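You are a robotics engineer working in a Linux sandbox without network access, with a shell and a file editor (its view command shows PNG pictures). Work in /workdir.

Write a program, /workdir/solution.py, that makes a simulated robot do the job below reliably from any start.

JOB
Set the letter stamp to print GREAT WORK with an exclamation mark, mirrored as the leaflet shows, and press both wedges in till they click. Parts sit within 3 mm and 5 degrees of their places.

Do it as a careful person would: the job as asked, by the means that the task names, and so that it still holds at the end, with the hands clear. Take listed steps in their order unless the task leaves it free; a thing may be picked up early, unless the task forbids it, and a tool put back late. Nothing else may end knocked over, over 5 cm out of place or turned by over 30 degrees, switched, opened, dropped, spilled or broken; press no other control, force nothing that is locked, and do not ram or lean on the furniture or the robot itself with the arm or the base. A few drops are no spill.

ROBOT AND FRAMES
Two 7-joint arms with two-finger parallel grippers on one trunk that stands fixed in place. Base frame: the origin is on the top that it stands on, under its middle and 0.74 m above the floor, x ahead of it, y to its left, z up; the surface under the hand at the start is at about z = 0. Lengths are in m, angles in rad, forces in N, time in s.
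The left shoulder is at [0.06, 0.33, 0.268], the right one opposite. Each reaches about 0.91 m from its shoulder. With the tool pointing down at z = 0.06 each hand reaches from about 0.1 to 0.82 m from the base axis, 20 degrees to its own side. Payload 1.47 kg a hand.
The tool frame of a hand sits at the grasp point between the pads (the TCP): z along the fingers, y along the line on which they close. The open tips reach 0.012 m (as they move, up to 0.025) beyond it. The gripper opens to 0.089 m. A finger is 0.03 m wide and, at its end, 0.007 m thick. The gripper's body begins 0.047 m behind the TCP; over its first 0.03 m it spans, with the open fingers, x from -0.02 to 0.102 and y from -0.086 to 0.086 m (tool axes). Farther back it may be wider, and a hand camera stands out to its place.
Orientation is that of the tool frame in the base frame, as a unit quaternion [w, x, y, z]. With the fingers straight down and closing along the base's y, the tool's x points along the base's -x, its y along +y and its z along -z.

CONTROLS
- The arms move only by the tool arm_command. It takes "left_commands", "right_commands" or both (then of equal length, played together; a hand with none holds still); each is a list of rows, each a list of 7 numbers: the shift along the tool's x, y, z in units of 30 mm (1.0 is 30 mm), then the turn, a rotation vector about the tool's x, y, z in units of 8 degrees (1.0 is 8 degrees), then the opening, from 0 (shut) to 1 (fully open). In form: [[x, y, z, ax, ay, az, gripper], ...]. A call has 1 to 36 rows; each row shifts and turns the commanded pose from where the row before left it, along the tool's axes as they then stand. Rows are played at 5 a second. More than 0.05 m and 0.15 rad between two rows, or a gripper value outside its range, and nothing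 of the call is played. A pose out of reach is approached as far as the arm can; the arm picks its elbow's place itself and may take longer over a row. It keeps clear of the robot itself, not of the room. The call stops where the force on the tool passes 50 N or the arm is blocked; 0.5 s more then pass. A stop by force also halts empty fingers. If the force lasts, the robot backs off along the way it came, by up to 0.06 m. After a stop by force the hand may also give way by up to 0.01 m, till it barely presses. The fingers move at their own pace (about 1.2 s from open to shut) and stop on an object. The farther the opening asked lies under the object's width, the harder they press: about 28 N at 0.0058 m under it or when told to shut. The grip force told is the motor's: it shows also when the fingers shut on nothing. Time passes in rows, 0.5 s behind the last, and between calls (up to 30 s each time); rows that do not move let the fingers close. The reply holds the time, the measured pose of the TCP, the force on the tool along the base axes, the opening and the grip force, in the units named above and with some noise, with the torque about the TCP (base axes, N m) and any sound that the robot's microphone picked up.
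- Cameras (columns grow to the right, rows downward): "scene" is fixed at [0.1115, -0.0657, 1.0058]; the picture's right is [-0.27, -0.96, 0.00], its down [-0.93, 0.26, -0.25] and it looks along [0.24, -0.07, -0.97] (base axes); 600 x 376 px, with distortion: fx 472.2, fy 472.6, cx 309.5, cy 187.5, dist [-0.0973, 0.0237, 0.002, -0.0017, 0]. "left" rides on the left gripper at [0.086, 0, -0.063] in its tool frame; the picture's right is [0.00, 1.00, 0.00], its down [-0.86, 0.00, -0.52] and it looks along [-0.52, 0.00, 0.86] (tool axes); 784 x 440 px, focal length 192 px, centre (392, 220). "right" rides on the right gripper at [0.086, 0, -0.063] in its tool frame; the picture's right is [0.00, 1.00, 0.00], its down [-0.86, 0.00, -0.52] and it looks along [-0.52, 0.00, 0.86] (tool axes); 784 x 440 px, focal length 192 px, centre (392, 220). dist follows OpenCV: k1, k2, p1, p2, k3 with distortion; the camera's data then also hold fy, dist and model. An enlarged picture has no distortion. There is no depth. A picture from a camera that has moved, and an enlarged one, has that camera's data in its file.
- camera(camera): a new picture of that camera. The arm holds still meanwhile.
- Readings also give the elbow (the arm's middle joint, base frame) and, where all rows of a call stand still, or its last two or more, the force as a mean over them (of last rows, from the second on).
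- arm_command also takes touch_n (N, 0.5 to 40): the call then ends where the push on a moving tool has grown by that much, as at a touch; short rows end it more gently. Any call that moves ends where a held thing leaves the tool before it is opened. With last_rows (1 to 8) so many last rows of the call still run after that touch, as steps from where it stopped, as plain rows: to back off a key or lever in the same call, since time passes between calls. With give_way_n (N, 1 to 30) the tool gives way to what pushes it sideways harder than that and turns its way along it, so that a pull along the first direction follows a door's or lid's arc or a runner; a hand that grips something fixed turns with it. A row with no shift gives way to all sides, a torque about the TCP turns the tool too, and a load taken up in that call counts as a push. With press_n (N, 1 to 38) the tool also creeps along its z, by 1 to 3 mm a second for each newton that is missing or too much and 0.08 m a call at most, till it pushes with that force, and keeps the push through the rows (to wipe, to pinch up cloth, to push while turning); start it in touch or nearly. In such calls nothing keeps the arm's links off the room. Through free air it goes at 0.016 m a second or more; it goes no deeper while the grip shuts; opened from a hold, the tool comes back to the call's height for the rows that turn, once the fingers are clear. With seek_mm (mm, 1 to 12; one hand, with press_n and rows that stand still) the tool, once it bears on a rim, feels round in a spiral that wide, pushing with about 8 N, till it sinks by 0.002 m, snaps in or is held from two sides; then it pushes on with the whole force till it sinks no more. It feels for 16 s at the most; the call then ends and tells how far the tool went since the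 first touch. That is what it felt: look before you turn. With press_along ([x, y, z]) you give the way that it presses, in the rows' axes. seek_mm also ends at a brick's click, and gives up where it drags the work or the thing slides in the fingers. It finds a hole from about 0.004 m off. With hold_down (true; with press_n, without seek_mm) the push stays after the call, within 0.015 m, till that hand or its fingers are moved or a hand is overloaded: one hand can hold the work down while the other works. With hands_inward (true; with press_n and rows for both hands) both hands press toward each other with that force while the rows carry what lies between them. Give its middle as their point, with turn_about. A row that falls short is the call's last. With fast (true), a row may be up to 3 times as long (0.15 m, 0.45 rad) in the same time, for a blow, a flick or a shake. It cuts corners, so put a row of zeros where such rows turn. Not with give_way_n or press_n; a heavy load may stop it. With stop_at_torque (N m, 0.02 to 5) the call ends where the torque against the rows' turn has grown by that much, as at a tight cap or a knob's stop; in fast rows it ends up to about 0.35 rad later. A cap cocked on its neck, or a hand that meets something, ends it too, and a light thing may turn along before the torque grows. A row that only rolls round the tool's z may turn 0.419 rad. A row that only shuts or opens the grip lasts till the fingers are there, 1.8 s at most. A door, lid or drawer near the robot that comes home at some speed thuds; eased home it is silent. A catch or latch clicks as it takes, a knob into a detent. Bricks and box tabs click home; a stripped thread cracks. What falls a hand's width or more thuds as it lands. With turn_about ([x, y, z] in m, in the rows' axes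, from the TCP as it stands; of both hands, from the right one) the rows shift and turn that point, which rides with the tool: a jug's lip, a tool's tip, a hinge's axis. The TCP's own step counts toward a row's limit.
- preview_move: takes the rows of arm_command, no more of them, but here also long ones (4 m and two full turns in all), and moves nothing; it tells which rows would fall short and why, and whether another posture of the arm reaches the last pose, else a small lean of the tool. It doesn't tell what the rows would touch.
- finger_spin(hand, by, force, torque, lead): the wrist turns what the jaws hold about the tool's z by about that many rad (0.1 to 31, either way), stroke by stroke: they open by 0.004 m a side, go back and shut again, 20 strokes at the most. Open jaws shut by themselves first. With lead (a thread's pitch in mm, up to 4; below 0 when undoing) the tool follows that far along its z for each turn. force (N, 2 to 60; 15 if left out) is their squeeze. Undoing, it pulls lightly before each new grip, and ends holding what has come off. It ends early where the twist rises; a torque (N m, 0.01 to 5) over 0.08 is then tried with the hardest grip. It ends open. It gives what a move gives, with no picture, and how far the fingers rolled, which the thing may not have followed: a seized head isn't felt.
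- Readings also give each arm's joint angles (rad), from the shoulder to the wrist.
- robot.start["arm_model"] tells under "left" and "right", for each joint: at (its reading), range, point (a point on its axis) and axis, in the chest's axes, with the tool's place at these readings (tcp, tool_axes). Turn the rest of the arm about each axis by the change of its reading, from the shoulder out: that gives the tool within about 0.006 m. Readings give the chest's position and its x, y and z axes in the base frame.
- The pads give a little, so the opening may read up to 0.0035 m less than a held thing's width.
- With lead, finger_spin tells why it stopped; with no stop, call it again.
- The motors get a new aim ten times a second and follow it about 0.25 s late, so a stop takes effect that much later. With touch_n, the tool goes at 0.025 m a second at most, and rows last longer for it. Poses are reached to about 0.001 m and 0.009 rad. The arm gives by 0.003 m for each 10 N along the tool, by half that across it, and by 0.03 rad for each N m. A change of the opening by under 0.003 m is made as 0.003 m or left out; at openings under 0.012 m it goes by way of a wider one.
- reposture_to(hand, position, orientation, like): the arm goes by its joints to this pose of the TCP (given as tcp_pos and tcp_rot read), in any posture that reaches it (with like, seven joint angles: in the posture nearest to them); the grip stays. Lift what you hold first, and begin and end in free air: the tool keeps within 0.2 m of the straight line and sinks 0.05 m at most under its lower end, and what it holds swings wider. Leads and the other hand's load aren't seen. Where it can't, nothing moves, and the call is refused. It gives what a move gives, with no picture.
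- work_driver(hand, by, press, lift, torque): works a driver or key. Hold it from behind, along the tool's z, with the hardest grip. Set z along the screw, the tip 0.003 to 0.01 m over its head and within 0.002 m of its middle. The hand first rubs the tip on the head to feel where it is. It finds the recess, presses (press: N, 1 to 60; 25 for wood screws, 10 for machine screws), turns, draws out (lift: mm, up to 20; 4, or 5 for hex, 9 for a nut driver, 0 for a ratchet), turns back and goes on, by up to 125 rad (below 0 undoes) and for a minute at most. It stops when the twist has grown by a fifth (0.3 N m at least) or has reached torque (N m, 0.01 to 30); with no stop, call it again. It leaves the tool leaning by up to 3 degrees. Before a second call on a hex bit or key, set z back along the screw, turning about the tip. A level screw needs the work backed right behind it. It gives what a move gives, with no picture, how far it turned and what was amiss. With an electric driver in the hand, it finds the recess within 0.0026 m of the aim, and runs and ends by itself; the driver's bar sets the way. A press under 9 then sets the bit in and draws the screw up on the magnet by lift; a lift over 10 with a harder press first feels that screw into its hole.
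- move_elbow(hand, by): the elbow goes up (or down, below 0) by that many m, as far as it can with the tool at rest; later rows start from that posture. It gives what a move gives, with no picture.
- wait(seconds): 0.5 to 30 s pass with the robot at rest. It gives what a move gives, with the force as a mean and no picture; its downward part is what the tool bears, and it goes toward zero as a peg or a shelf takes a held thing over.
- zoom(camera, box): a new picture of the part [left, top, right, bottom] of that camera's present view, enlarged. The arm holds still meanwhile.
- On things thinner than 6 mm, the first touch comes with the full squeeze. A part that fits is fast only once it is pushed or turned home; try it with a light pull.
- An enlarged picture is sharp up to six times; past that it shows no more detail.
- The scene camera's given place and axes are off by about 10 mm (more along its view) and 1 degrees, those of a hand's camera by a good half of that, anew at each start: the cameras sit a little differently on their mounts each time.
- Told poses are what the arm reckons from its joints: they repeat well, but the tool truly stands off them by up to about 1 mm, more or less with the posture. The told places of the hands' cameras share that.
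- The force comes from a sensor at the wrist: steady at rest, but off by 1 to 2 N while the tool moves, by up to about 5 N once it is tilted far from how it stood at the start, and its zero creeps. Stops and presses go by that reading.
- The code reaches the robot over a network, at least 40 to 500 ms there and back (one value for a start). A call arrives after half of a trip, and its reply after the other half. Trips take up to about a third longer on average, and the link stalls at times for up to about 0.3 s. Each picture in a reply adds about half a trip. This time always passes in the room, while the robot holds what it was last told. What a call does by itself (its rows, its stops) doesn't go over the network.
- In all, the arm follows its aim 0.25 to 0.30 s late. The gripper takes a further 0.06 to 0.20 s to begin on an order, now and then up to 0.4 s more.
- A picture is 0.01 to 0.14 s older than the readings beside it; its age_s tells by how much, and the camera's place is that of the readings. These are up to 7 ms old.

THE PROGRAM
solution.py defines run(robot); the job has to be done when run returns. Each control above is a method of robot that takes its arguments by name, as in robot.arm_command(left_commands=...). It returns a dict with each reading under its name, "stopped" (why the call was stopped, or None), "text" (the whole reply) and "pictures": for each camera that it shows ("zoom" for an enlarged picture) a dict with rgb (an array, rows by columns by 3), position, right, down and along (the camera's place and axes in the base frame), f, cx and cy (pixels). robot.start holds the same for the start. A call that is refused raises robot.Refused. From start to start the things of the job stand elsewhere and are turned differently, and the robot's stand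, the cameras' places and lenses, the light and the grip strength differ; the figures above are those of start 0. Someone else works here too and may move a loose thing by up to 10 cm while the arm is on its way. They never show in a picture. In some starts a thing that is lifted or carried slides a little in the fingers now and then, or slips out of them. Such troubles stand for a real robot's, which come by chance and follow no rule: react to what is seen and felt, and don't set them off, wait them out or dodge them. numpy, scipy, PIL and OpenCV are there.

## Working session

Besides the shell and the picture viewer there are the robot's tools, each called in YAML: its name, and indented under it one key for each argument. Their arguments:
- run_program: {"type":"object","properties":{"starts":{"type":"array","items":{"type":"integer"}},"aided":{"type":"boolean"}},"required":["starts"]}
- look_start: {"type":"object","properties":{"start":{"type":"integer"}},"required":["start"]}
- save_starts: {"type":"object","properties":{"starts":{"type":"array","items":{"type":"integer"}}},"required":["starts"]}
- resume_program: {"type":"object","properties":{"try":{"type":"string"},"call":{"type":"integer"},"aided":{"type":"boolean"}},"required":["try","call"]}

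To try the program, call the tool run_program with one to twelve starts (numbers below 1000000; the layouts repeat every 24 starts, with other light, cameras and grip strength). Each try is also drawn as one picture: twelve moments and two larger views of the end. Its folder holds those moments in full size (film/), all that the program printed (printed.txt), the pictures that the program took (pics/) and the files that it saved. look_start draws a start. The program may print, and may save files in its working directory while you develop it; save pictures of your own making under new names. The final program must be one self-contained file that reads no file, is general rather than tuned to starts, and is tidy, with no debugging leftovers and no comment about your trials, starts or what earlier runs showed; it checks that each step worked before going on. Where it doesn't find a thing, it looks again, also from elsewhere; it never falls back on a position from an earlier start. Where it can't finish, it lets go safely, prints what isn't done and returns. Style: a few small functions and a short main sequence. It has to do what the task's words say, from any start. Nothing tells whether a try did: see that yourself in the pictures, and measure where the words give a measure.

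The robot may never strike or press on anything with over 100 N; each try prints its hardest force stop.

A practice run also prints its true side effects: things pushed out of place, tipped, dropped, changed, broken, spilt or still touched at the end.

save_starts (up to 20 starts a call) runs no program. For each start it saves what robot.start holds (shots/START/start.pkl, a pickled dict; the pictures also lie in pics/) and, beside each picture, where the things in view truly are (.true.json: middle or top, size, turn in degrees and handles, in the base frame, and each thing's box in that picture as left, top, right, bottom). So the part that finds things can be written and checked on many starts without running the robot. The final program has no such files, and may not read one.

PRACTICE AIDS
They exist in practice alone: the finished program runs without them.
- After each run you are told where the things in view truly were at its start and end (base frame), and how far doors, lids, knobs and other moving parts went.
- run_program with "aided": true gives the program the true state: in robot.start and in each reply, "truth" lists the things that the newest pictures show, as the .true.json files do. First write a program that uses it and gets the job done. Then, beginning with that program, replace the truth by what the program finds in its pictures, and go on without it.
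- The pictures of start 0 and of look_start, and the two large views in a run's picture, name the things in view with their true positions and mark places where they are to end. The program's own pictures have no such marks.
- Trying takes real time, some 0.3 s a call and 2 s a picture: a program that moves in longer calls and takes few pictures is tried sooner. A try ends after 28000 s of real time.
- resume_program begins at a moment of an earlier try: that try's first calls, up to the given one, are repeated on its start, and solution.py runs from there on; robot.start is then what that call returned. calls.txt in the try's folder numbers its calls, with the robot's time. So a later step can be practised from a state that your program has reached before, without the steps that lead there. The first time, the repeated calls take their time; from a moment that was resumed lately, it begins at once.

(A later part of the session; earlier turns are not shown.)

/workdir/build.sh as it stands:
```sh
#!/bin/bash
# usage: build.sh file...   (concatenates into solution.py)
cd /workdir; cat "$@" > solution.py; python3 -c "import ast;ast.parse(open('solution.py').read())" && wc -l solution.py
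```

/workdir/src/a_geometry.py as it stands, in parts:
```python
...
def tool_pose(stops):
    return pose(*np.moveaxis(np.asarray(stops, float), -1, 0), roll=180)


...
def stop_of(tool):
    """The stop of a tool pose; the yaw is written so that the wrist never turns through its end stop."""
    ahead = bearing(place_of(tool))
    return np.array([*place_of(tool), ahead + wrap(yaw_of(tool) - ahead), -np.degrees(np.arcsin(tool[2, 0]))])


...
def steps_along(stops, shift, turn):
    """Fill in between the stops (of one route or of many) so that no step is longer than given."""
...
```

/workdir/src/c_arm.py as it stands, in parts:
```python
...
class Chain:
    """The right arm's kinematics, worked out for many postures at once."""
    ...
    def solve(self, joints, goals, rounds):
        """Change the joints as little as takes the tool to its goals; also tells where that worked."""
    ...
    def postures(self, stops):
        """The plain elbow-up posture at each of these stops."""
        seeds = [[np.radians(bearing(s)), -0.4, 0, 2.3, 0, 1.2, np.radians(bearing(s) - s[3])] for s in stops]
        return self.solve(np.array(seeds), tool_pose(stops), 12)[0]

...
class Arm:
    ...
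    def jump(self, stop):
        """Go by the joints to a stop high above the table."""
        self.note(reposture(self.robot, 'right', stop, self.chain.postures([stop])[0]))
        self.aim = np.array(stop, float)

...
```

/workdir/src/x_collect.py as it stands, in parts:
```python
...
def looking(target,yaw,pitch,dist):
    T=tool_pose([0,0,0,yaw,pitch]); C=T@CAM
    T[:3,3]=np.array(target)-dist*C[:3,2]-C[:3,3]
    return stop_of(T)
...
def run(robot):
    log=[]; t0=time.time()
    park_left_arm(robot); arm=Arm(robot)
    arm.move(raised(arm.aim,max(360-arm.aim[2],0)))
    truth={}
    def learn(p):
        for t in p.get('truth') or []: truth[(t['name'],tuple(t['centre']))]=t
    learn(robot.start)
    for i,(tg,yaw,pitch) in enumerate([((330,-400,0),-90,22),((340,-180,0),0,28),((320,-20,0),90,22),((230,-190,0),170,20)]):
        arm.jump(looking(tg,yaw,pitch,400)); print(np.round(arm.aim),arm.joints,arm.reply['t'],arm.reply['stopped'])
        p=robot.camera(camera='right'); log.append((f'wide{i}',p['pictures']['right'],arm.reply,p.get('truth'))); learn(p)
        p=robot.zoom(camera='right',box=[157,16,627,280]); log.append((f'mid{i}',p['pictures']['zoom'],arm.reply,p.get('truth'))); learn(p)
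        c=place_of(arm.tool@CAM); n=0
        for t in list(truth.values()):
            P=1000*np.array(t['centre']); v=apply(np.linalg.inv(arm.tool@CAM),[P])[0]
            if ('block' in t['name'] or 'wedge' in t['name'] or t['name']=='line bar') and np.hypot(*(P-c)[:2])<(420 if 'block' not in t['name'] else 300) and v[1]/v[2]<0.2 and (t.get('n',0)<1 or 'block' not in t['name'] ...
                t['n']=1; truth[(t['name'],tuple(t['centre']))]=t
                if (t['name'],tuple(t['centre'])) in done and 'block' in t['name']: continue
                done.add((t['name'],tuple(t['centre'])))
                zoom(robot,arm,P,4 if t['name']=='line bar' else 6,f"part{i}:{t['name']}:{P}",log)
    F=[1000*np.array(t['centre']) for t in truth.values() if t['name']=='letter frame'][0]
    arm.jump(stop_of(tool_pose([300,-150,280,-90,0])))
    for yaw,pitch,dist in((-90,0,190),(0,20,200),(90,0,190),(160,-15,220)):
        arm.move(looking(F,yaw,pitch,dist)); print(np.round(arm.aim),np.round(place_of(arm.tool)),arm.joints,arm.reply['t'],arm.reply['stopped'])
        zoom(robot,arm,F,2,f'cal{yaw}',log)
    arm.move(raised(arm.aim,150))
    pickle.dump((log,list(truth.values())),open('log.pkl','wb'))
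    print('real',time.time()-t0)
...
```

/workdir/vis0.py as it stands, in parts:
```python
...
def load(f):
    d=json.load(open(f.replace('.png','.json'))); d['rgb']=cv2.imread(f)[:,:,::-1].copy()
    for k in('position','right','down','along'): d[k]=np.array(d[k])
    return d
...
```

```bash
cd /workdir; python3 - <<'E'
import pickle,numpy as np
exec(open('/workdir/src/a_geometry.py').read()+open('/workdir/src/c_arm.py').read())
np.set_printoptions(precision=2,suppress=True,linewidth=200)
st=pickle.load(open('/workdir/shots/5/start.pkl','rb')); C=Chain(st)
stops=[stop_of(tool_pose([300,-150,280,-90,0])),[335,-322,112,-90,0],[388,-310,108,0,20],[335,-298,112,90,0],[341,-312,140,160,-15]]
q=C.postures([stops[0]])
for a,b in zip(stops,stops[1:]):
    for T in tool_pose(steps_along([a,b],40,8)): q,ok=C.solve(q,T[None],3)
    print(q,ok)
E
python3 - <<'E'
s=open('/workdir/src/x_collect.py').read()
s=s.replace("[((330,-400,0),-90,22),((340,-180,0),0,28),((320,-20,0),90,22),((230,-190,0),170,20)]","[((330,-360,0),-90,-25),((330,-180,0),0,-28),((320,-40,0),90,-25),((250,-190,0),170,-22)]")
s=s.replace("((-90,0,190),(0,20,200),(90,0,190),(160,-15,220))","((-90,0,190),(0,-25,200),(90,0,190),(160,10,220))")
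s=s.replace("arm.jump(looking(tg,yaw,pitch,400));","assert looking(tg,yaw,pitch,400)[2]>300; arm.jump(looking(tg,yaw,pitch,400));")
open('/workdir/src/x_collect.py','w').write(s)
exec(open('/workdir/src/a_geometry.py').read()+open('/workdir/src/c_arm.py').read()+s)
for tg,y,p in [((330,-360,0),-90,-25),((330,-180,0),0,-28),((320,-40,0),90,-25),((250,-190,0),170,-22)]: print(np.round(looking(tg,y,p,400)))
for y,p,d in ((-90,0,190),(0,-25,200),(90,0,190),(160,10,220)): print(np.round(looking((335,-310,12),y,p,d)))
E
```

```text
[[ 0.39 -0.54 -0.4   2.87 -0.28  0.8   1.81]] [ True]
[[ 0.95 -0.01 -0.9   2.39  0.01  1.11  0.05]] [ True]
[[ 0.94 -0.72 -0.89  2.82 -0.69  0.95 -0.93]] [ True]
[[ 1.3  -0.92 -1.19  2.55 -0.67  1.36 -2.14]] [ True]
[ 330. -351.  304.  -90.  -25.]
[ 305. -180.  303.   -0.  -28.]
[320. -49. 304.  90. -25.]
[ 243. -189.  304.  170.  -22.]
[ 335. -322.  112.  -90.   -0.]
[ 305. -310.  117.    0.  -25.]
[ 335. -298.  112.   90.   -0.]
[ 289. -293.  131.  160.   10.]
```

```bash
cd /workdir; ./build.sh src/a_geometry.py src/c_arm.py src/x_collect.py
```

```text
271 solution.py
```

run_program:
  starts: [1,2,3,5,6,7,8,9]
  aided: true

```text
start 1: the program ran to its end; ended at 34 s after 40 calls; force stops 0; side effects: none; picture: runs/010_start1/film.png
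truly, at the start (base frame, m): line bar middle [0.434, -0.102, 0.007], turned 94.0 degrees; letter g block middle [0.37, -0.199, 0.014], turned 157.0 degrees; letter r block middle [0.193, -0.102, 0.014], turned -59.0 degrees; letter e block middle [0.399, -0.324, 0.014], turned 130.0 degrees; letter a block middle [0.298, -0.006, 0.014], turned -172.0 degrees; letter t block middle [0.184, -0.156, 0.014], turned -159.0 degrees; letter w block middle [0.129, 0.042, 0.014], turned -173.0 degrees; letter o block middle [0.276, 0.051, 0.014], turned 45.0 degrees; letter r block middle [0.463, -0.41, 0.014], turned -162.0 degrees; letter k block middle [0.305, -0.335, 0.014], turned -48.0 degrees; exclamation mark block middle [0.375, -0.017, 0.014], turned -57.0 degrees; locking wedge middle [0.049, 0.064, 0.007], turned -90.0 degrees; locking wedge middle [0.114, -0.163, 0.007], turned -111.0 degrees; letter stamp leaflet middle [0.561, -0.155, 0.133], turned -90.0 degrees; letter frame middle [0.285, -0.16, 0.012], turned -90.0 degrees; wooden grip middle [0.395, 0.255, 0.048], turned -90.0 degrees
truly, at the end (base frame, m): line bar middle [0.434, -0.102, 0.007], turned 94.0 degrees; letter g block middle [0.37, -0.199, 0.014], turned 157.0 degrees; letter r block middle [0.193, -0.102, 0.014], turned -59.0 degrees; letter e block middle [0.399, -0.324, 0.014], turned 130.0 degrees; letter a block middle [0.298, -0.006, 0.014], turned -172.0 degrees; letter t block middle [0.184, -0.156, 0.014], turned -159.0 degrees; letter w block middle [0.129, 0.042, 0.014], turned -173.0 degrees; letter o block middle [0.276, 0.051, 0.014], turned 45.0 degrees; letter r block middle [0.463, -0.41, 0.014], turned -162.0 degrees; letter k block middle [0.305, -0.335, 0.014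], turned -48.0 degrees; exclamation mark block middle [0.375, -0.017, 0.014], turned -57.0 degrees; locking wedge middle [0.049, 0.064, 0.007], turned -90.0 degrees; locking wedge middle [0.114, -0.163, 0.007], turned -111.0 degrees; letter frame middle [0.285, -0.16, 0.012], turned -90.0 degrees; letter stamp leaflet middle [0.561, -0.155, 0.133], turned -90.0 degrees; roller frame middle [0.29, 0.48, 0.068], turned -90.0 degrees
[ 330. -351.  304.  -90.  -25.] [-0.068 -0.719  0.262  2.463 -0.264  1.44   1.735] 8.1 None
[ 305. -180.  303.   -0.  -28.] [ 0.539 -1.051  0.18   2.733 -0.155  1.063  0.707] 10.5 None
[320. -49. 304.  90. -25.] [ 0.862 -0.56  -0.178  2.44   0.286  0.99  -1.002] 13.8 None
[ 243. -189.  304.  170.  -22.] [ 0.648 -0.614 -0.171  2.349  0.148  1.693 -2.449] 16.7 None
[ 285. -172.  112.  -90.    0.] [ 285. -172.  112.] [ 0.581 -0.501  0.035  2.869  0.026  0.777  2.164] 24.4 None
[ 255. -160.  117.   -0.  -25.] [ 254. -160.  118.] [ 0.852 -0.878  0.094  3.157 -0.468  0.637  1.267] 27.5 None
[ 285. -148.  112.   90.    0.] [ 285. -148.  112.] [ 1.388 -0.576 -0.759  2.803 -0.527  0.852 -0.489] 30.6 None
[ 239. -143.  131.  160.   10.] [ 239. -143.  131.] [ 1.567 -0.841 -0.672  2.899 -0.768  1.072 -1.304] 33.0 None
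real 125.65441417694092

start 2: the program ran to its end; ended at 40 s after 39 calls; force stops 0; side effects: none; picture: runs/010_start2/film.png
truly, at the start (base frame, m): line bar middle [0.416, 0.081, 0.007], turned 57.0 degrees; letter g block middle [0.272, -0.377, 0.014], turned -154.0 degrees; letter r block middle [0.241, -0.198, 0.014], turned 31.0 degrees; letter e block middle [0.337, -0.324, 0.014], turned -48.0 degrees; letter a block middle [0.235, -0.309, 0.014], turned 140.0 degrees; letter t block middle [0.285, 0.067, 0.014], turned -72.0 degrees; letter w block middle [0.21, 0.09, 0.014], turned -66.0 degrees; letter o block middle [0.2, 0.15, 0.014], turned -49.0 degrees; letter r block middle [0.12, -0.22, 0.014], turned 141.0 degrees; letter k block middle [0.234, -0.057, 0.014], turned -113.0 degrees; exclamation mark block middle [0.284, -0.259, 0.014], turned -88.0 degrees; locking wedge middle [0.244, -0.147, 0.007], turned -66.0 degrees; locking wedge middle [0.15, -0.123, 0.007], turned 10.0 degrees; letter frame middle [0.335, -0.11, 0.012], turned -90.0 degrees; letter stamp leaflet middle [0.609, -0.11, 0.133], turned -90.0 degrees; wooden grip middle [0.445, 0.305, 0.048], turned -90.0 degrees
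truly, at the end (base frame, m): line bar middle [0.416, 0.081, 0.007], turned 57.0 degrees; letter g block middle [0.272, -0.377, 0.014], turned -154.0 degrees; letter r block middle [0.241, -0.198, 0.014], turned 31.0 degrees; letter e block middle [0.337, -0.324, 0.014], turned -48.0 degrees; letter a block middle [0.235, -0.309, 0.014], turned 140.0 degrees; letter t block middle [0.285, 0.067, 0.014], turned -72.0 degrees; letter w block middle [0.21, 0.09, 0.014], turned -66.0 degrees; letter o block middle [0.2, 0.15, 0.014], turned -49.0 degrees; letter r block middle [0.12, -0.22, 0.014], turned 141.0 degrees; letter k block middle [0.234, -0.057, 0.014], turned -113.0 degrees; exclamation mark block middle [0.284, -0.259, 0.014], turned -88.0 degrees; locking wedge middle [0.244, -0.147, 0.007], turned -66.0 degrees; locking wedge middle [0.15, -0.123, 0.007], turned 10.0 degrees; letter frame middle [0.335, -0.11, 0.012], turned -90.0 degrees; letter stamp leaflet middle [0.609, -0.11, 0.133], turned -90.0 degrees; roller frame middle [0.34, 0.53, 0.068], turned -90.0 degrees
[ 330. -351.  304.  -90.  -25.] [-0.075 -0.712  0.267  2.459 -0.264  1.443  1.738] 12.1 None
[ 305. -180.  303.   -0.  -28.] [ 0.543 -1.056  0.178  2.737 -0.159  1.063  0.712] 14.7 None
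[320. -49. 304.  90. -25.] [ 0.859 -0.56  -0.175  2.442  0.288  0.988 -1.005] 18.2 None
[ 243. -189.  304.  170.  -22.] [ 0.649 -0.616 -0.175  2.349  0.148  1.691 -2.447] 21.4 None
[ 335. -122.  112.  -90.    0.] [ 335. -122.  111.] [ 0.56  -0.222  0.087  2.644  0.035  0.724  2.187] 29.5 None
[ 305. -110.  117.    0.  -25.] [ 304. -110.  118.] [ 0.703 -0.459  0.143  2.922 -0.625  0.45   1.377] 32.6 None
[335. -98. 112.  90.   0.] [335. -98. 112.] [ 1.407 -0.232 -0.719  2.595 -0.222  0.735 -0.709] 35.8 None
[289. -93. 131. 160.  10.] [289. -93. 130.] [ 1.518 -0.445 -0.641  2.704 -0.595  0.843 -1.464] 38.3 None
real 140.4038429260254

start 3: the program ran to its end; ended at 41 s after 43 calls; force stops 0; side effects: none; picture: runs/010_start3/film.png
truly, at the start (base frame, m): line bar middle [0.361, 0.147, 0.007], turned 173.0 degrees; letter g block middle [0.41, 0.074, 0.014], turned 63.0 degrees; letter r block middle [0.097, 0.081, 0.014], turned -28.0 degrees; letter e block middle [0.167, -0.2, 0.014], turned -122.0 degrees; letter a block middle [0.387, -0.033, 0.014], turned -67.0 degrees; letter t block middle [0.254, 0.221, 0.014], turned 22.0 degrees; letter w block middle [0.309, -0.259, 0.014], turned 121.0 degrees; letter o block middle [0.366, -0.182, 0.014], turned -56.0 degrees; letter r block middle [0.171, -0.093, 0.014], turned 73.0 degrees; letter k block middle [0.24, -0.28, 0.014], turned -35.0 degrees; exclamation mark block middle [0.199, -0.142, 0.014], turned 36.0 degrees; locking wedge middle [0.168, 0.03, 0.007], turned -150.0 degrees; locking wedge middle [0.273, -0.395, 0.007], turned 39.0 degrees; letter stamp leaflet middle [0.57, -0.052, 0.133], turned -91.0 degrees; letter frame middle [0.285, -0.06, 0.012], turned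 -90.0 degrees
truly, at the end (base frame, m): line bar middle [0.361, 0.147, 0.007], turned 173.0 degrees; letter g block middle [0.41, 0.074, 0.014], turned 63.0 degrees; letter r block middle [0.097, 0.081, 0.014], turned -28.0 degrees; letter e block middle [0.167, -0.2, 0.014], turned -122.0 degrees; letter a block middle [0.387, -0.033, 0.014], turned -67.0 degrees; letter t block middle [0.254, 0.221, 0.014], turned 22.0 degrees; letter w block middle [0.309, -0.259, 0.014], turned 121.0 degrees; letter o block middle [0.366, -0.182, 0.014], turned -56.0 degrees; letter r block middle [0.171, -0.093, 0.014], turned 73.0 degrees; letter k block middle [0.24, -0.28, 0.014], turned -35.0 degrees; exclamation mark block middle [0.199, -0.142, 0.014], turned 36.0 degrees; locking wedge middle [0.168, 0.03, 0.007], turned -150.0 degrees; locking wedge middle [0.273, -0.395, 0.007], turned 39.0 degrees; letter frame middle [0.285, -0.06, 0.012], turned -90.0 degrees; letter stamp leaflet middle [0.57, -0.052, 0.133], turned -91.0 degrees; roller frame middle [0.29, 0.58, 0.068], turned -90.0 degrees
[ 330. -351.  304.  -90.  -25.] [-0.066 -0.716  0.26   2.461 -0.265  1.44   1.742] 8.4 None
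[ 305. -180.  303.   -0.  -28.] [ 0.543 -1.051  0.18   2.733 -0.161  1.065  0.707] 11.1 None
[320. -49. 304.  90. -25.] [ 0.86  -0.565 -0.175  2.445  0.283  0.986 -0.998] 15.8 None
[ 243. -189.  304.  170.  -22.] [ 0.648 -0.606 -0.171  2.344  0.148  1.696 -2.45 ] 20.0 None
[285. -72. 112. -90.   0.] [285. -72. 112.] [ 0.637 -0.239  0.223  2.655  0.079  0.728  2.363] 29.6 None
[255. -60. 117.   0. -25.] [255. -60. 117.] [ 0.806 -0.403  0.318  2.85  -0.538  0.541  1.555] 32.9 None
[285. -48. 112.  90.   0.] [285. -49. 112.] [ 1.401 -0.201 -0.511  2.597 -0.152  0.724 -0.562] 36.2 None
[239. -43. 131. 160.  10.] [239. -44. 131.] [ 1.55  -0.344 -0.456  2.66  -0.443  0.824 -1.367] 39.0 None
real 141.76631140708923

start 5: the program ran to its end; ended at 57 s after 41 calls; force stops 0; side effects: none; picture: runs/010_start5/film.png
truly, at the start (base frame, m): line bar middle [0.339, -0.008, 0.007], turned -19.0 degrees; letter g block middle [0.451, -0.476, 0.014], turned 1.0 degrees; letter r block middle [0.569, -0.087, 0.014], turned -152.0 degrees; letter a block middle [0.138, -0.113, 0.014], turned -173.0 degrees; letter t block middle [0.142, -0.199, 0.014], turned 34.0 degrees; letter w block middle [0.363, -0.562, 0.014], turned 100.0 degrees; letter o block middle [0.468, -0.207, 0.014], turned 139.0 degrees; letter r block middle [0.533, -0.621, 0.014], turned 127.0 degrees; letter k block middle [0.259, -0.424, 0.014], turned 55.0 degrees; exclamation mark block middle [0.374, -0.168, 0.014], turned 28.0 degrees; locking wedge middle [0.233, -0.199, 0.007], turned 40.0 degrees; locking wedge middle [0.457, -0.333, 0.007], turned 99.0 degrees; wooden grip middle [0.445, 0.105, 0.048], turned -90.0 degrees; yellow ink roller middle [0.37, 0.105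, 0.01], turned -90.0 degrees; red ink roller middle [0.29, 0.105, 0.01], turned -90.0 degrees; green ink roller middle [0.4, 0.17, 0.01], turned -90.0 degrees
truly, at the end (base frame, m): line bar middle [0.339, -0.008, 0.007], turned -19.0 degrees; letter g block middle [0.451, -0.476, 0.014], turned 1.0 degrees; letter r block middle [0.569, -0.087, 0.014], turned -152.0 degrees; letter e block middle [0.101, -0.499, 0.014], turned -57.0 degrees; letter a block middle [0.138, -0.113, 0.014], turned -173.0 degrees; letter t block middle [0.142, -0.199, 0.014], turned 34.0 degrees; letter w block middle [0.363, -0.562, 0.014], turned 100.0 degrees; letter o block middle [0.468, -0.207, 0.014], turned 139.0 degrees; letter r block middle [0.533, -0.621, 0.014], turned 127.0 degrees; letter k block middle [0.259, -0.424, 0.014], turned 55.0 degrees; exclamation mark block middle [0.374, -0.168, 0.014], turned 28.0 degrees; locking wedge middle [0.233, -0.199, 0.007], turned 40.0 degrees; locking wedge middle [0.457, -0.333, 0.007], turned 99.0 degrees; letter frame middle [0.335, -0.31, 0.012], turned -90.0 degrees; letter stamp leaflet middle [0.612, -0.346, 0.133], turned -92.0 degrees; green picture wheel middle [0.255, 0.505, 0.006], turned -90.0 degrees
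[ 330. -351.  304.  -90.  -25.] [-0.068 -0.716  0.262  2.461 -0.264  1.442  1.738] 9.3 None
[ 305. -180.  303.   -0.  -28.] [ 0.541 -1.054  0.18   2.737 -0.157  1.063  0.712] 16.9 None
[320. -49. 304.  90. -25.] [ 0.862 -0.565 -0.176  2.447  0.284  0.983 -0.998] 24.6 None
[ 243. -189.  304.  170.  -22.] [ 0.649 -0.607 -0.169  2.344  0.147  1.698 -2.447] 30.0 None
[ 335. -322.  112.  -90.    0.] [ 334. -322.  112.] [ 0.337 -0.531 -0.342  2.869 -0.239  0.794  1.777] 42.0 None
[ 305. -310.  117.    0.  -25.] [ 308. -311.  117.] [ 1.014 -1.854 -1.141  3.159 -1.499  1.677  1.107] 46.2 None
[ 335. -298.  112.   90.    0.] [ 339. -304.  110.] [ 1.475 -1.571 -1.232  2.695 -1.223  1.73  -0.368] 50.4 None
[ 289. -293.  131.  160.   10.] [ 296. -292.  130.] [ 1.447 -1.693 -1.031  2.901 -1.211  1.845 -1.449] 53.8 None
real 174.18874955177307

start 6: the program ran to its end; ended at 44 s after 42 calls; force stops 0; side effects: none; picture: runs/010_start6/film.png
truly, at the start (base frame, m): line bar middle [0.44, 0.074, 0.007], turned -154.0 degrees; letter g block middle [0.183, -0.3, 0.014], turned 32.0 degrees; letter r block middle [0.241, -0.135, 0.014], turned 148.0 degrees; letter e block middle [0.395, -0.358, 0.014], turned 37.0 degrees; letter a block middle [0.472, -0.089, 0.014], turned 53.0 degrees; letter t block middle [0.329, -0.053, 0.014], turned -78.0 degrees; letter w block middle [0.124, -0.215, 0.014], turned -13.0 degrees; letter o block middle [0.372, -0.003, 0.014], turned -68.0 degrees; letter r block middle [0.268, -0.007, 0.014], turned -151.0 degrees; letter k block middle [0.258, -0.455, 0.014], turned -150.0 degrees; exclamation mark block middle [0.184, -0.107, 0.014], turned 35.0 degrees; locking wedge middle [0.429, -0.282, 0.007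], turned -72.0 degrees; locking wedge middle [0.259, -0.363, 0.007], turned 38.0 degrees; letter stamp leaflet middle [0.62, -0.206, 0.133], turned -90.0 degrees; wooden grip middle [0.445, 0.205, 0.048], turned -90.0 degrees; letter frame middle [0.335, -0.21, 0.012], turned -90.0 degrees
truly, at the end (base frame, m): line bar middle [0.44, 0.074, 0.007], turned -154.0 degrees; letter g block middle [0.183, -0.3, 0.014], turned 32.0 degrees; letter r block middle [0.241, -0.135, 0.014], turned 148.0 degrees; letter e block middle [0.395, -0.358, 0.014], turned 37.0 degrees; letter a block middle [0.472, -0.089, 0.014], turned 53.0 degrees; letter t block middle [0.329, -0.053, 0.014], turned -78.0 degrees; letter w block middle [0.124, -0.215, 0.014], turned -13.0 degrees; letter o block middle [0.372, -0.003, 0.014], turned -68.0 degrees; letter r block middle [0.268, -0.007, 0.014], turned -151.0 degrees; letter k block middle [0.258, -0.455, 0.014], turned -150.0 degrees; exclamation mark block middle [0.184, -0.107, 0.014], turned 35.0 degrees; locking wedge middle [0.429, -0.282, 0.007], turned -72.0 degrees; locking wedge middle [0.259, -0.363, 0.007], turned 38.0 degrees; letter frame middle [0.335, -0.21, 0.012], turned -90.0 degrees; letter stamp leaflet middle [0.62, -0.206, 0.133], turned -90.0 degrees; roller frame middle [0.34, 0.43, 0.068], turned -90.0 degrees
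[ 330. -351.  304.  -90.  -25.] [-0.066 -0.716  0.264  2.461 -0.267  1.442  1.745] 8.6 None
[ 305. -180.  303.   -0.  -28.] [ 0.541 -1.049  0.176  2.731 -0.157  1.065  0.71 ] 12.9 None
[320. -49. 304.  90. -25.] [ 0.864 -0.562 -0.176  2.442  0.281  0.984 -0.993] 18.5 None
[ 243. -189.  304.  170.  -22.] [ 0.649 -0.613 -0.171  2.347  0.148  1.693 -2.447] 22.3 None
[ 335. -222.  112.  -90.    0.] [ 335. -222.  112.] [ 0.471 -0.412 -0.105  2.806 -0.061  0.752  1.991] 31.8 None
[ 305. -210.  117.   -0.  -25.] [ 305. -210.  118.] [ 0.663 -0.855 -0.199  3.161 -0.731  0.55   1.082] 35.2 None
[ 335. -198.  112.   90.    0.] [ 335. -198.  112.] [ 1.347 -0.599 -0.949  2.744 -0.63   0.881 -0.644] 38.6 None
[ 289. -193.  131.  160.   10.] [ 290. -193.  131.] [ 1.415 -0.934 -0.806  2.89  -0.899  1.122 -1.494] 41.5 None
real 148.32896876335144

start 7: the program ran to its end; ended at 40 s after 40 calls; force stops 0; side effects: none; picture: runs/010_start7/film.png
truly, at the start (base frame, m): line bar middle [0.315, 0.131, 0.007], turned 146.0 degrees; letter g block middle [0.132, 0.049, 0.014], turned 53.0 degrees; letter r block middle [0.382, -0.053, 0.014], turned -138.0 degrees; letter e block middle [0.541, -0.305, 0.014], turned 29.0 degrees; letter a block middle [0.129, 0.099, 0.014], turned 5.0 degrees; letter t block middle [0.199, -0.057, 0.014], turned -144.0 degrees; letter w block middle [0.224, -0.315, 0.014], turned 32.0 degrees; letter o block middle [0.37, 0.017, 0.014], turned 110.0 degrees; letter r block middle [0.043, -0.181, 0.014], turned 27.0 degrees; letter k block middle [0.17, -0.224, 0.014], turned 127.0 degrees; exclamation mark block middle [0.413, -0.109, 0.014], turned -149.0 degrees; locking wedge middle [0.131, -0.139, 0.007],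 turned -98.0 degrees; locking wedge middle [0.387, -0.237, 0.007], turned 117.0 degrees; letter stamp leaflet middle [0.56, -0.038, 0.133], turned -90.0 degrees; letter frame middle [0.285, -0.06, 0.012], turned -90.0 degrees
truly, at the end (base frame, m): line bar middle [0.315, 0.131, 0.007], turned 146.0 degrees; letter g block middle [0.132, 0.049, 0.014], turned 53.0 degrees; letter r block middle [0.382, -0.053, 0.014], turned -138.0 degrees; letter e block middle [0.541, -0.305, 0.014], turned 29.0 degrees; letter a block middle [0.129, 0.099, 0.014], turned 5.0 degrees; letter t block middle [0.199, -0.057, 0.014], turned -144.0 degrees; letter w block middle [0.224, -0.315, 0.014], turned 32.0 degrees; letter o block middle [0.37, 0.017, 0.014], turned 110.0 degrees; letter r block middle [0.043, -0.181, 0.014], turned 27.0 degrees; letter k block middle [0.17, -0.224, 0.014], turned 127.0 degrees; exclamation mark block middle [0.413, -0.109, 0.014], turned -149.0 degrees; locking wedge middle [0.131, -0.139, 0.007], turned -98.0 degrees; locking wedge middle [0.387, -0.237, 0.007], turned 117.0 degrees; letter frame middle [0.285, -0.06, 0.012], turned -90.0 degrees; letter stamp leaflet middle [0.56, -0.038, 0.133], turned -90.0 degrees; roller frame middle [0.29, 0.58, 0.068], turned -90.0 degrees
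[ 330. -351.  304.  -90.  -25.] [-0.066 -0.724  0.26   2.468 -0.264  1.436  1.737] 8.3 None
[ 305. -180.  303.   -0.  -28.] [ 0.536 -1.051  0.185  2.735 -0.157  1.063  0.709] 11.3 None
[320. -49. 304.  90. -25.] [ 0.862 -0.564 -0.176  2.443  0.286  0.984 -0.998] 15.6 None
[ 243. -189.  304.  170.  -22.] [ 0.651 -0.606 -0.171  2.346  0.148  1.696 -2.449] 19.4 None
[285. -72. 112. -90.   0.] [284. -72. 112.] [ 0.623 -0.244  0.237  2.658  0.086  0.728  2.36 ] 28.6 None
[255. -60. 117.   0. -25.] [255. -60. 118.] [ 0.805 -0.405  0.321  2.848 -0.532  0.546  1.552] 32.0 None
[285. -48. 112.  90.   0.] [285. -48. 112.] [ 1.4   -0.199 -0.508  2.597 -0.148  0.723 -0.564] 35.4 None
[239. -43. 131. 160.  10.] [239. -43. 131.] [ 1.55  -0.337 -0.454  2.655 -0.442  0.826 -1.367] 38.1 None
real 136.5754907131195

start 8: the program ran to its end; ended at 44 s after 40 calls; force stops 0; side effects: none; picture: runs/010_start8/film.png
truly, at the start (base frame, m): line bar middle [0.195, -0.244, 0.007], turned 104.0 degrees; letter g block middle [0.359, -0.293, 0.014], turned 74.0 degrees; letter r block middle [0.189, 0.047, 0.014], turned -77.0 degrees; letter e block middle [0.366, -0.222, 0.014], turned 47.0 degrees; letter a block middle [0.297, -0.367, 0.014], turned -96.0 degrees; letter t block middle [0.259, 0.084, 0.014], turned 85.0 degrees; letter w block middle [0.422, -0.016, 0.014], turned -49.0 degrees; letter o block middle [0.184, -0.079, 0.014], turned -57.0 degrees; letter r block middle [0.13, -0.227, 0.014], turned 22.0 degrees; letter k block middle [0.29, -0.28, 0.014], turned -77.0 degrees; exclamation mark block middle [0.28, 0.225, 0.014], turned 127.0 degrees; locking wedge middle [0.368, -0.115, 0.007], turned 50.0 degrees; locking wedge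 middle [0.276, -0.207, 0.007], turned -143.0 degrees; letter stamp leaflet middle [0.563, -0.064, 0.133], turned -90.0 degrees; letter frame middle [0.285, -0.06, 0.012], turned -90.0 degrees
truly, at the end (base frame, m): line bar middle [0.195, -0.244, 0.007], turned 104.0 degrees; letter g block middle [0.359, -0.293, 0.014], turned 74.0 degrees; letter r block middle [0.189, 0.047, 0.014], turned -77.0 degrees; letter e block middle [0.366, -0.222, 0.014], turned 47.0 degrees; letter a block middle [0.297, -0.367, 0.014], turned -96.0 degrees; letter t block middle [0.259, 0.084, 0.014], turned 85.0 degrees; letter w block middle [0.422, -0.016, 0.014], turned -49.0 degrees; letter o block middle [0.184, -0.079, 0.014], turned -57.0 degrees; letter r block middle [0.13, -0.227, 0.014], turned 22.0 degrees; letter k block middle [0.29, -0.28, 0.014], turned -77.0 degrees; exclamation mark block middle [0.28, 0.225, 0.014], turned 127.0 degrees; locking wedge middle [0.368, -0.115, 0.007], turned 50.0 degrees; locking wedge middle [0.276, -0.207, 0.007], turned -143.0 degrees; letter frame middle [0.285, -0.06, 0.012], turned -90.0 degrees; letter stamp leaflet middle [0.563, -0.064, 0.133], turned -90.0 degrees; roller frame middle [0.29, 0.58, 0.068], turned -90.0 degrees
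[ 330. -351.  304.  -90.  -25.] [-0.066 -0.721  0.26   2.464 -0.265  1.438  1.737] 9.1 None
[ 305. -180.  303.   -0.  -28.] [ 0.543 -1.054  0.178  2.737 -0.159  1.059  0.709] 12.6 None
[320. -49. 304.  90. -25.] [ 0.866 -0.56  -0.182  2.44   0.283  0.988 -1.   ] 18.1 None
[ 243. -189.  304.  170.  -22.] [ 0.648 -0.609 -0.168  2.347  0.148  1.695 -2.45 ] 22.6 None
[285. -72. 112. -90.   0.] [284. -72. 112.] [ 0.644 -0.243  0.216  2.656  0.077  0.728  2.37 ] 32.2 None
[255. -60. 117.   0. -25.] [254. -60. 117.] [ 0.81  -0.403  0.314  2.847 -0.538  0.55   1.555] 35.7 None
[285. -48. 112.  90.   0.] [285. -48. 113.] [ 1.356 -0.197 -0.466  2.597 -0.134  0.724 -0.578] 39.2 None
[239. -43. 131. 160.  10.] [239. -44. 130.] [ 1.56  -0.34  -0.464  2.656 -0.452  0.827 -1.358] 42.1 None
real 146.71216797828674

start 9: the program ran to its end; ended at 53 s after 41 calls; force stops 0; side effects: none; picture: runs/010_start9/film.png
truly, at the start (base frame, m): line bar middle [0.133, -0.098, 0.007], turned 20.0 degrees; letter g block middle [0.268, -0.278, 0.014], turned 88.0 degrees; letter r block middle [0.424, 0.019, 0.014], turned -69.0 degrees; letter e block middle [0.34, -0.29, 0.014], turned 19.0 degrees; letter a block middle [0.452, -0.288, 0.014], turned -96.0 degrees; letter t block middle [0.367, 0.08, 0.014], turned -68.0 degrees; letter w block middle [0.386, -0.383, 0.014], turned 10.0 degrees; letter o block middle [0.103, 0.104, 0.014], turned -56.0 degrees; letter r block middle [0.253, -0.185, 0.014], turned -30.0 degrees; letter k block middle [0.169, -0.236, 0.014], turned 143.0 degrees; exclamation mark block middle [0.459, 0.179, 0.014], turned 2.0 degrees; locking wedge middle [0.232, -0.009, 0.007], turned 154.0 degrees; locking wedge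 middle [0.471, -0.352, 0.007], turned 155.0 degrees; letter stamp leaflet middle [0.617, -0.079, 0.133], turned -88.0 degrees; letter frame middle [0.335, -0.11, 0.012], turned -90.0 degrees; wooden grip middle [0.445, 0.305, 0.048], turned -90.0 degrees
truly, at the end (base frame, m): line bar middle [0.133, -0.098, 0.007], turned 20.0 degrees; letter g block middle [0.268, -0.278, 0.014], turned 88.0 degrees; letter r block middle [0.424, 0.019, 0.014], turned -69.0 degrees; letter e block middle [0.34, -0.29, 0.014], turned 19.0 degrees; letter a block middle [0.452, -0.288, 0.014], turned -96.0 degrees; letter t block middle [0.367, 0.08, 0.014], turned -68.0 degrees; letter w block middle [0.386, -0.383, 0.014], turned 10.0 degrees; letter o block middle [0.103, 0.104, 0.014], turned -56.0 degrees; letter r block middle [0.253, -0.185, 0.014], turned -30.0 degrees; letter k block middle [0.169, -0.236, 0.014], turned 143.0 degrees; exclamation mark block middle [0.459, 0.179, 0.014], turned 2.0 degrees; locking wedge middle [0.232, -0.009, 0.007], turned 154.0 degrees; locking wedge middle [0.471, -0.352, 0.007], turned 155.0 degrees; letter frame middle [0.335, -0.11, 0.012], turned -90.0 degrees; letter stamp leaflet middle [0.617, -0.079, 0.133], turned -88.0 degrees; roller frame middle [0.34, 0.53, 0.068], turned -90.0 degrees
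[ 330. -351.  304.  -90.  -25.] [-0.07  -0.716  0.265  2.459 -0.264  1.442  1.735] 8.9 None
[ 305. -180.  303.   -0.  -28.] [ 0.541 -1.051  0.182  2.733 -0.159  1.065  0.712] 14.7 None
[320. -49. 304.  90. -25.] [ 0.864 -0.56  -0.18   2.44   0.281  0.99  -0.998] 21.2 None
[ 243. -189.  304.  170.  -22.] [ 0.648 -0.611 -0.171  2.347  0.147  1.693 -2.452] 27.4 None
[ 335. -122.  112.  -90.    0.] [ 335. -122.  112.] [ 0.55  -0.227  0.098  2.648  0.038  0.723  2.189] 39.0 None
[ 305. -110.  117.    0.  -25.] [ 305. -110.  117.] [ 0.695 -0.456  0.152  2.922 -0.621  0.447  1.374] 43.0 None
[335. -98. 112.  90.   0.] [336. -98. 111.] [ 1.401 -0.227 -0.712  2.594 -0.223  0.735 -0.705] 46.9 None
[289. -93. 131. 160.  10.] [289. -93. 131.] [ 1.538 -0.457 -0.661  2.704 -0.609  0.85  -1.452] 50.2 None
real 164.15354681015015
```

```bash
cd /workdir; cat > dat.py <<'E'
import pickle,glob,numpy as np,cv2
def load(s,run='010'):
    log,T=pickle.load(open(f'/workdir/runs/{run}_start{s}/log.pkl','rb')); return log,T
def sheet(ims,cols,out,scale=1,labels=None):
    ims=[np.ascontiguousarray(i[:,:,::-1]) if i.ndim==3 else cv2.cvtColor(i,cv2.COLOR_GRAY2BGR) for i in ims]
    ims=[cv2.resize(i,None,fx=scale,fy=scale,interpolation=cv2.INTER_AREA) for i in ims]
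    h=max(i.shape[0] for i in ims); w=max(i.shape[1] for i in ims)
    M=np.zeros((h*((len(ims)+cols-1)//cols),w*cols,3),np.uint8)
    for k,i in enumerate(ims):
        if labels: cv2.putText(i,str(labels[k]),(3,12),0,0.42,(0,255,255),1)
        M[k//cols*h:k//cols*h+i.shape[0],k%cols*w:k%cols*w+i.shape[1]]=i
    cv2.imwrite('/workdir/v/'+out,M)
S=[1,2,3,5,6,7,8,9]
E
python3 - <<'E'
from dat import *
ims=[];L=[]
for s in S:
    log,T=load(s)
    for tag,p,_,_ in log:
        if tag.startswith('mid'): ims.append(p['rgb']); L.append(f'{s} {tag}')
sheet(ims,4,'m1.png',0.55,L)
E
```

```text
(no output)
```

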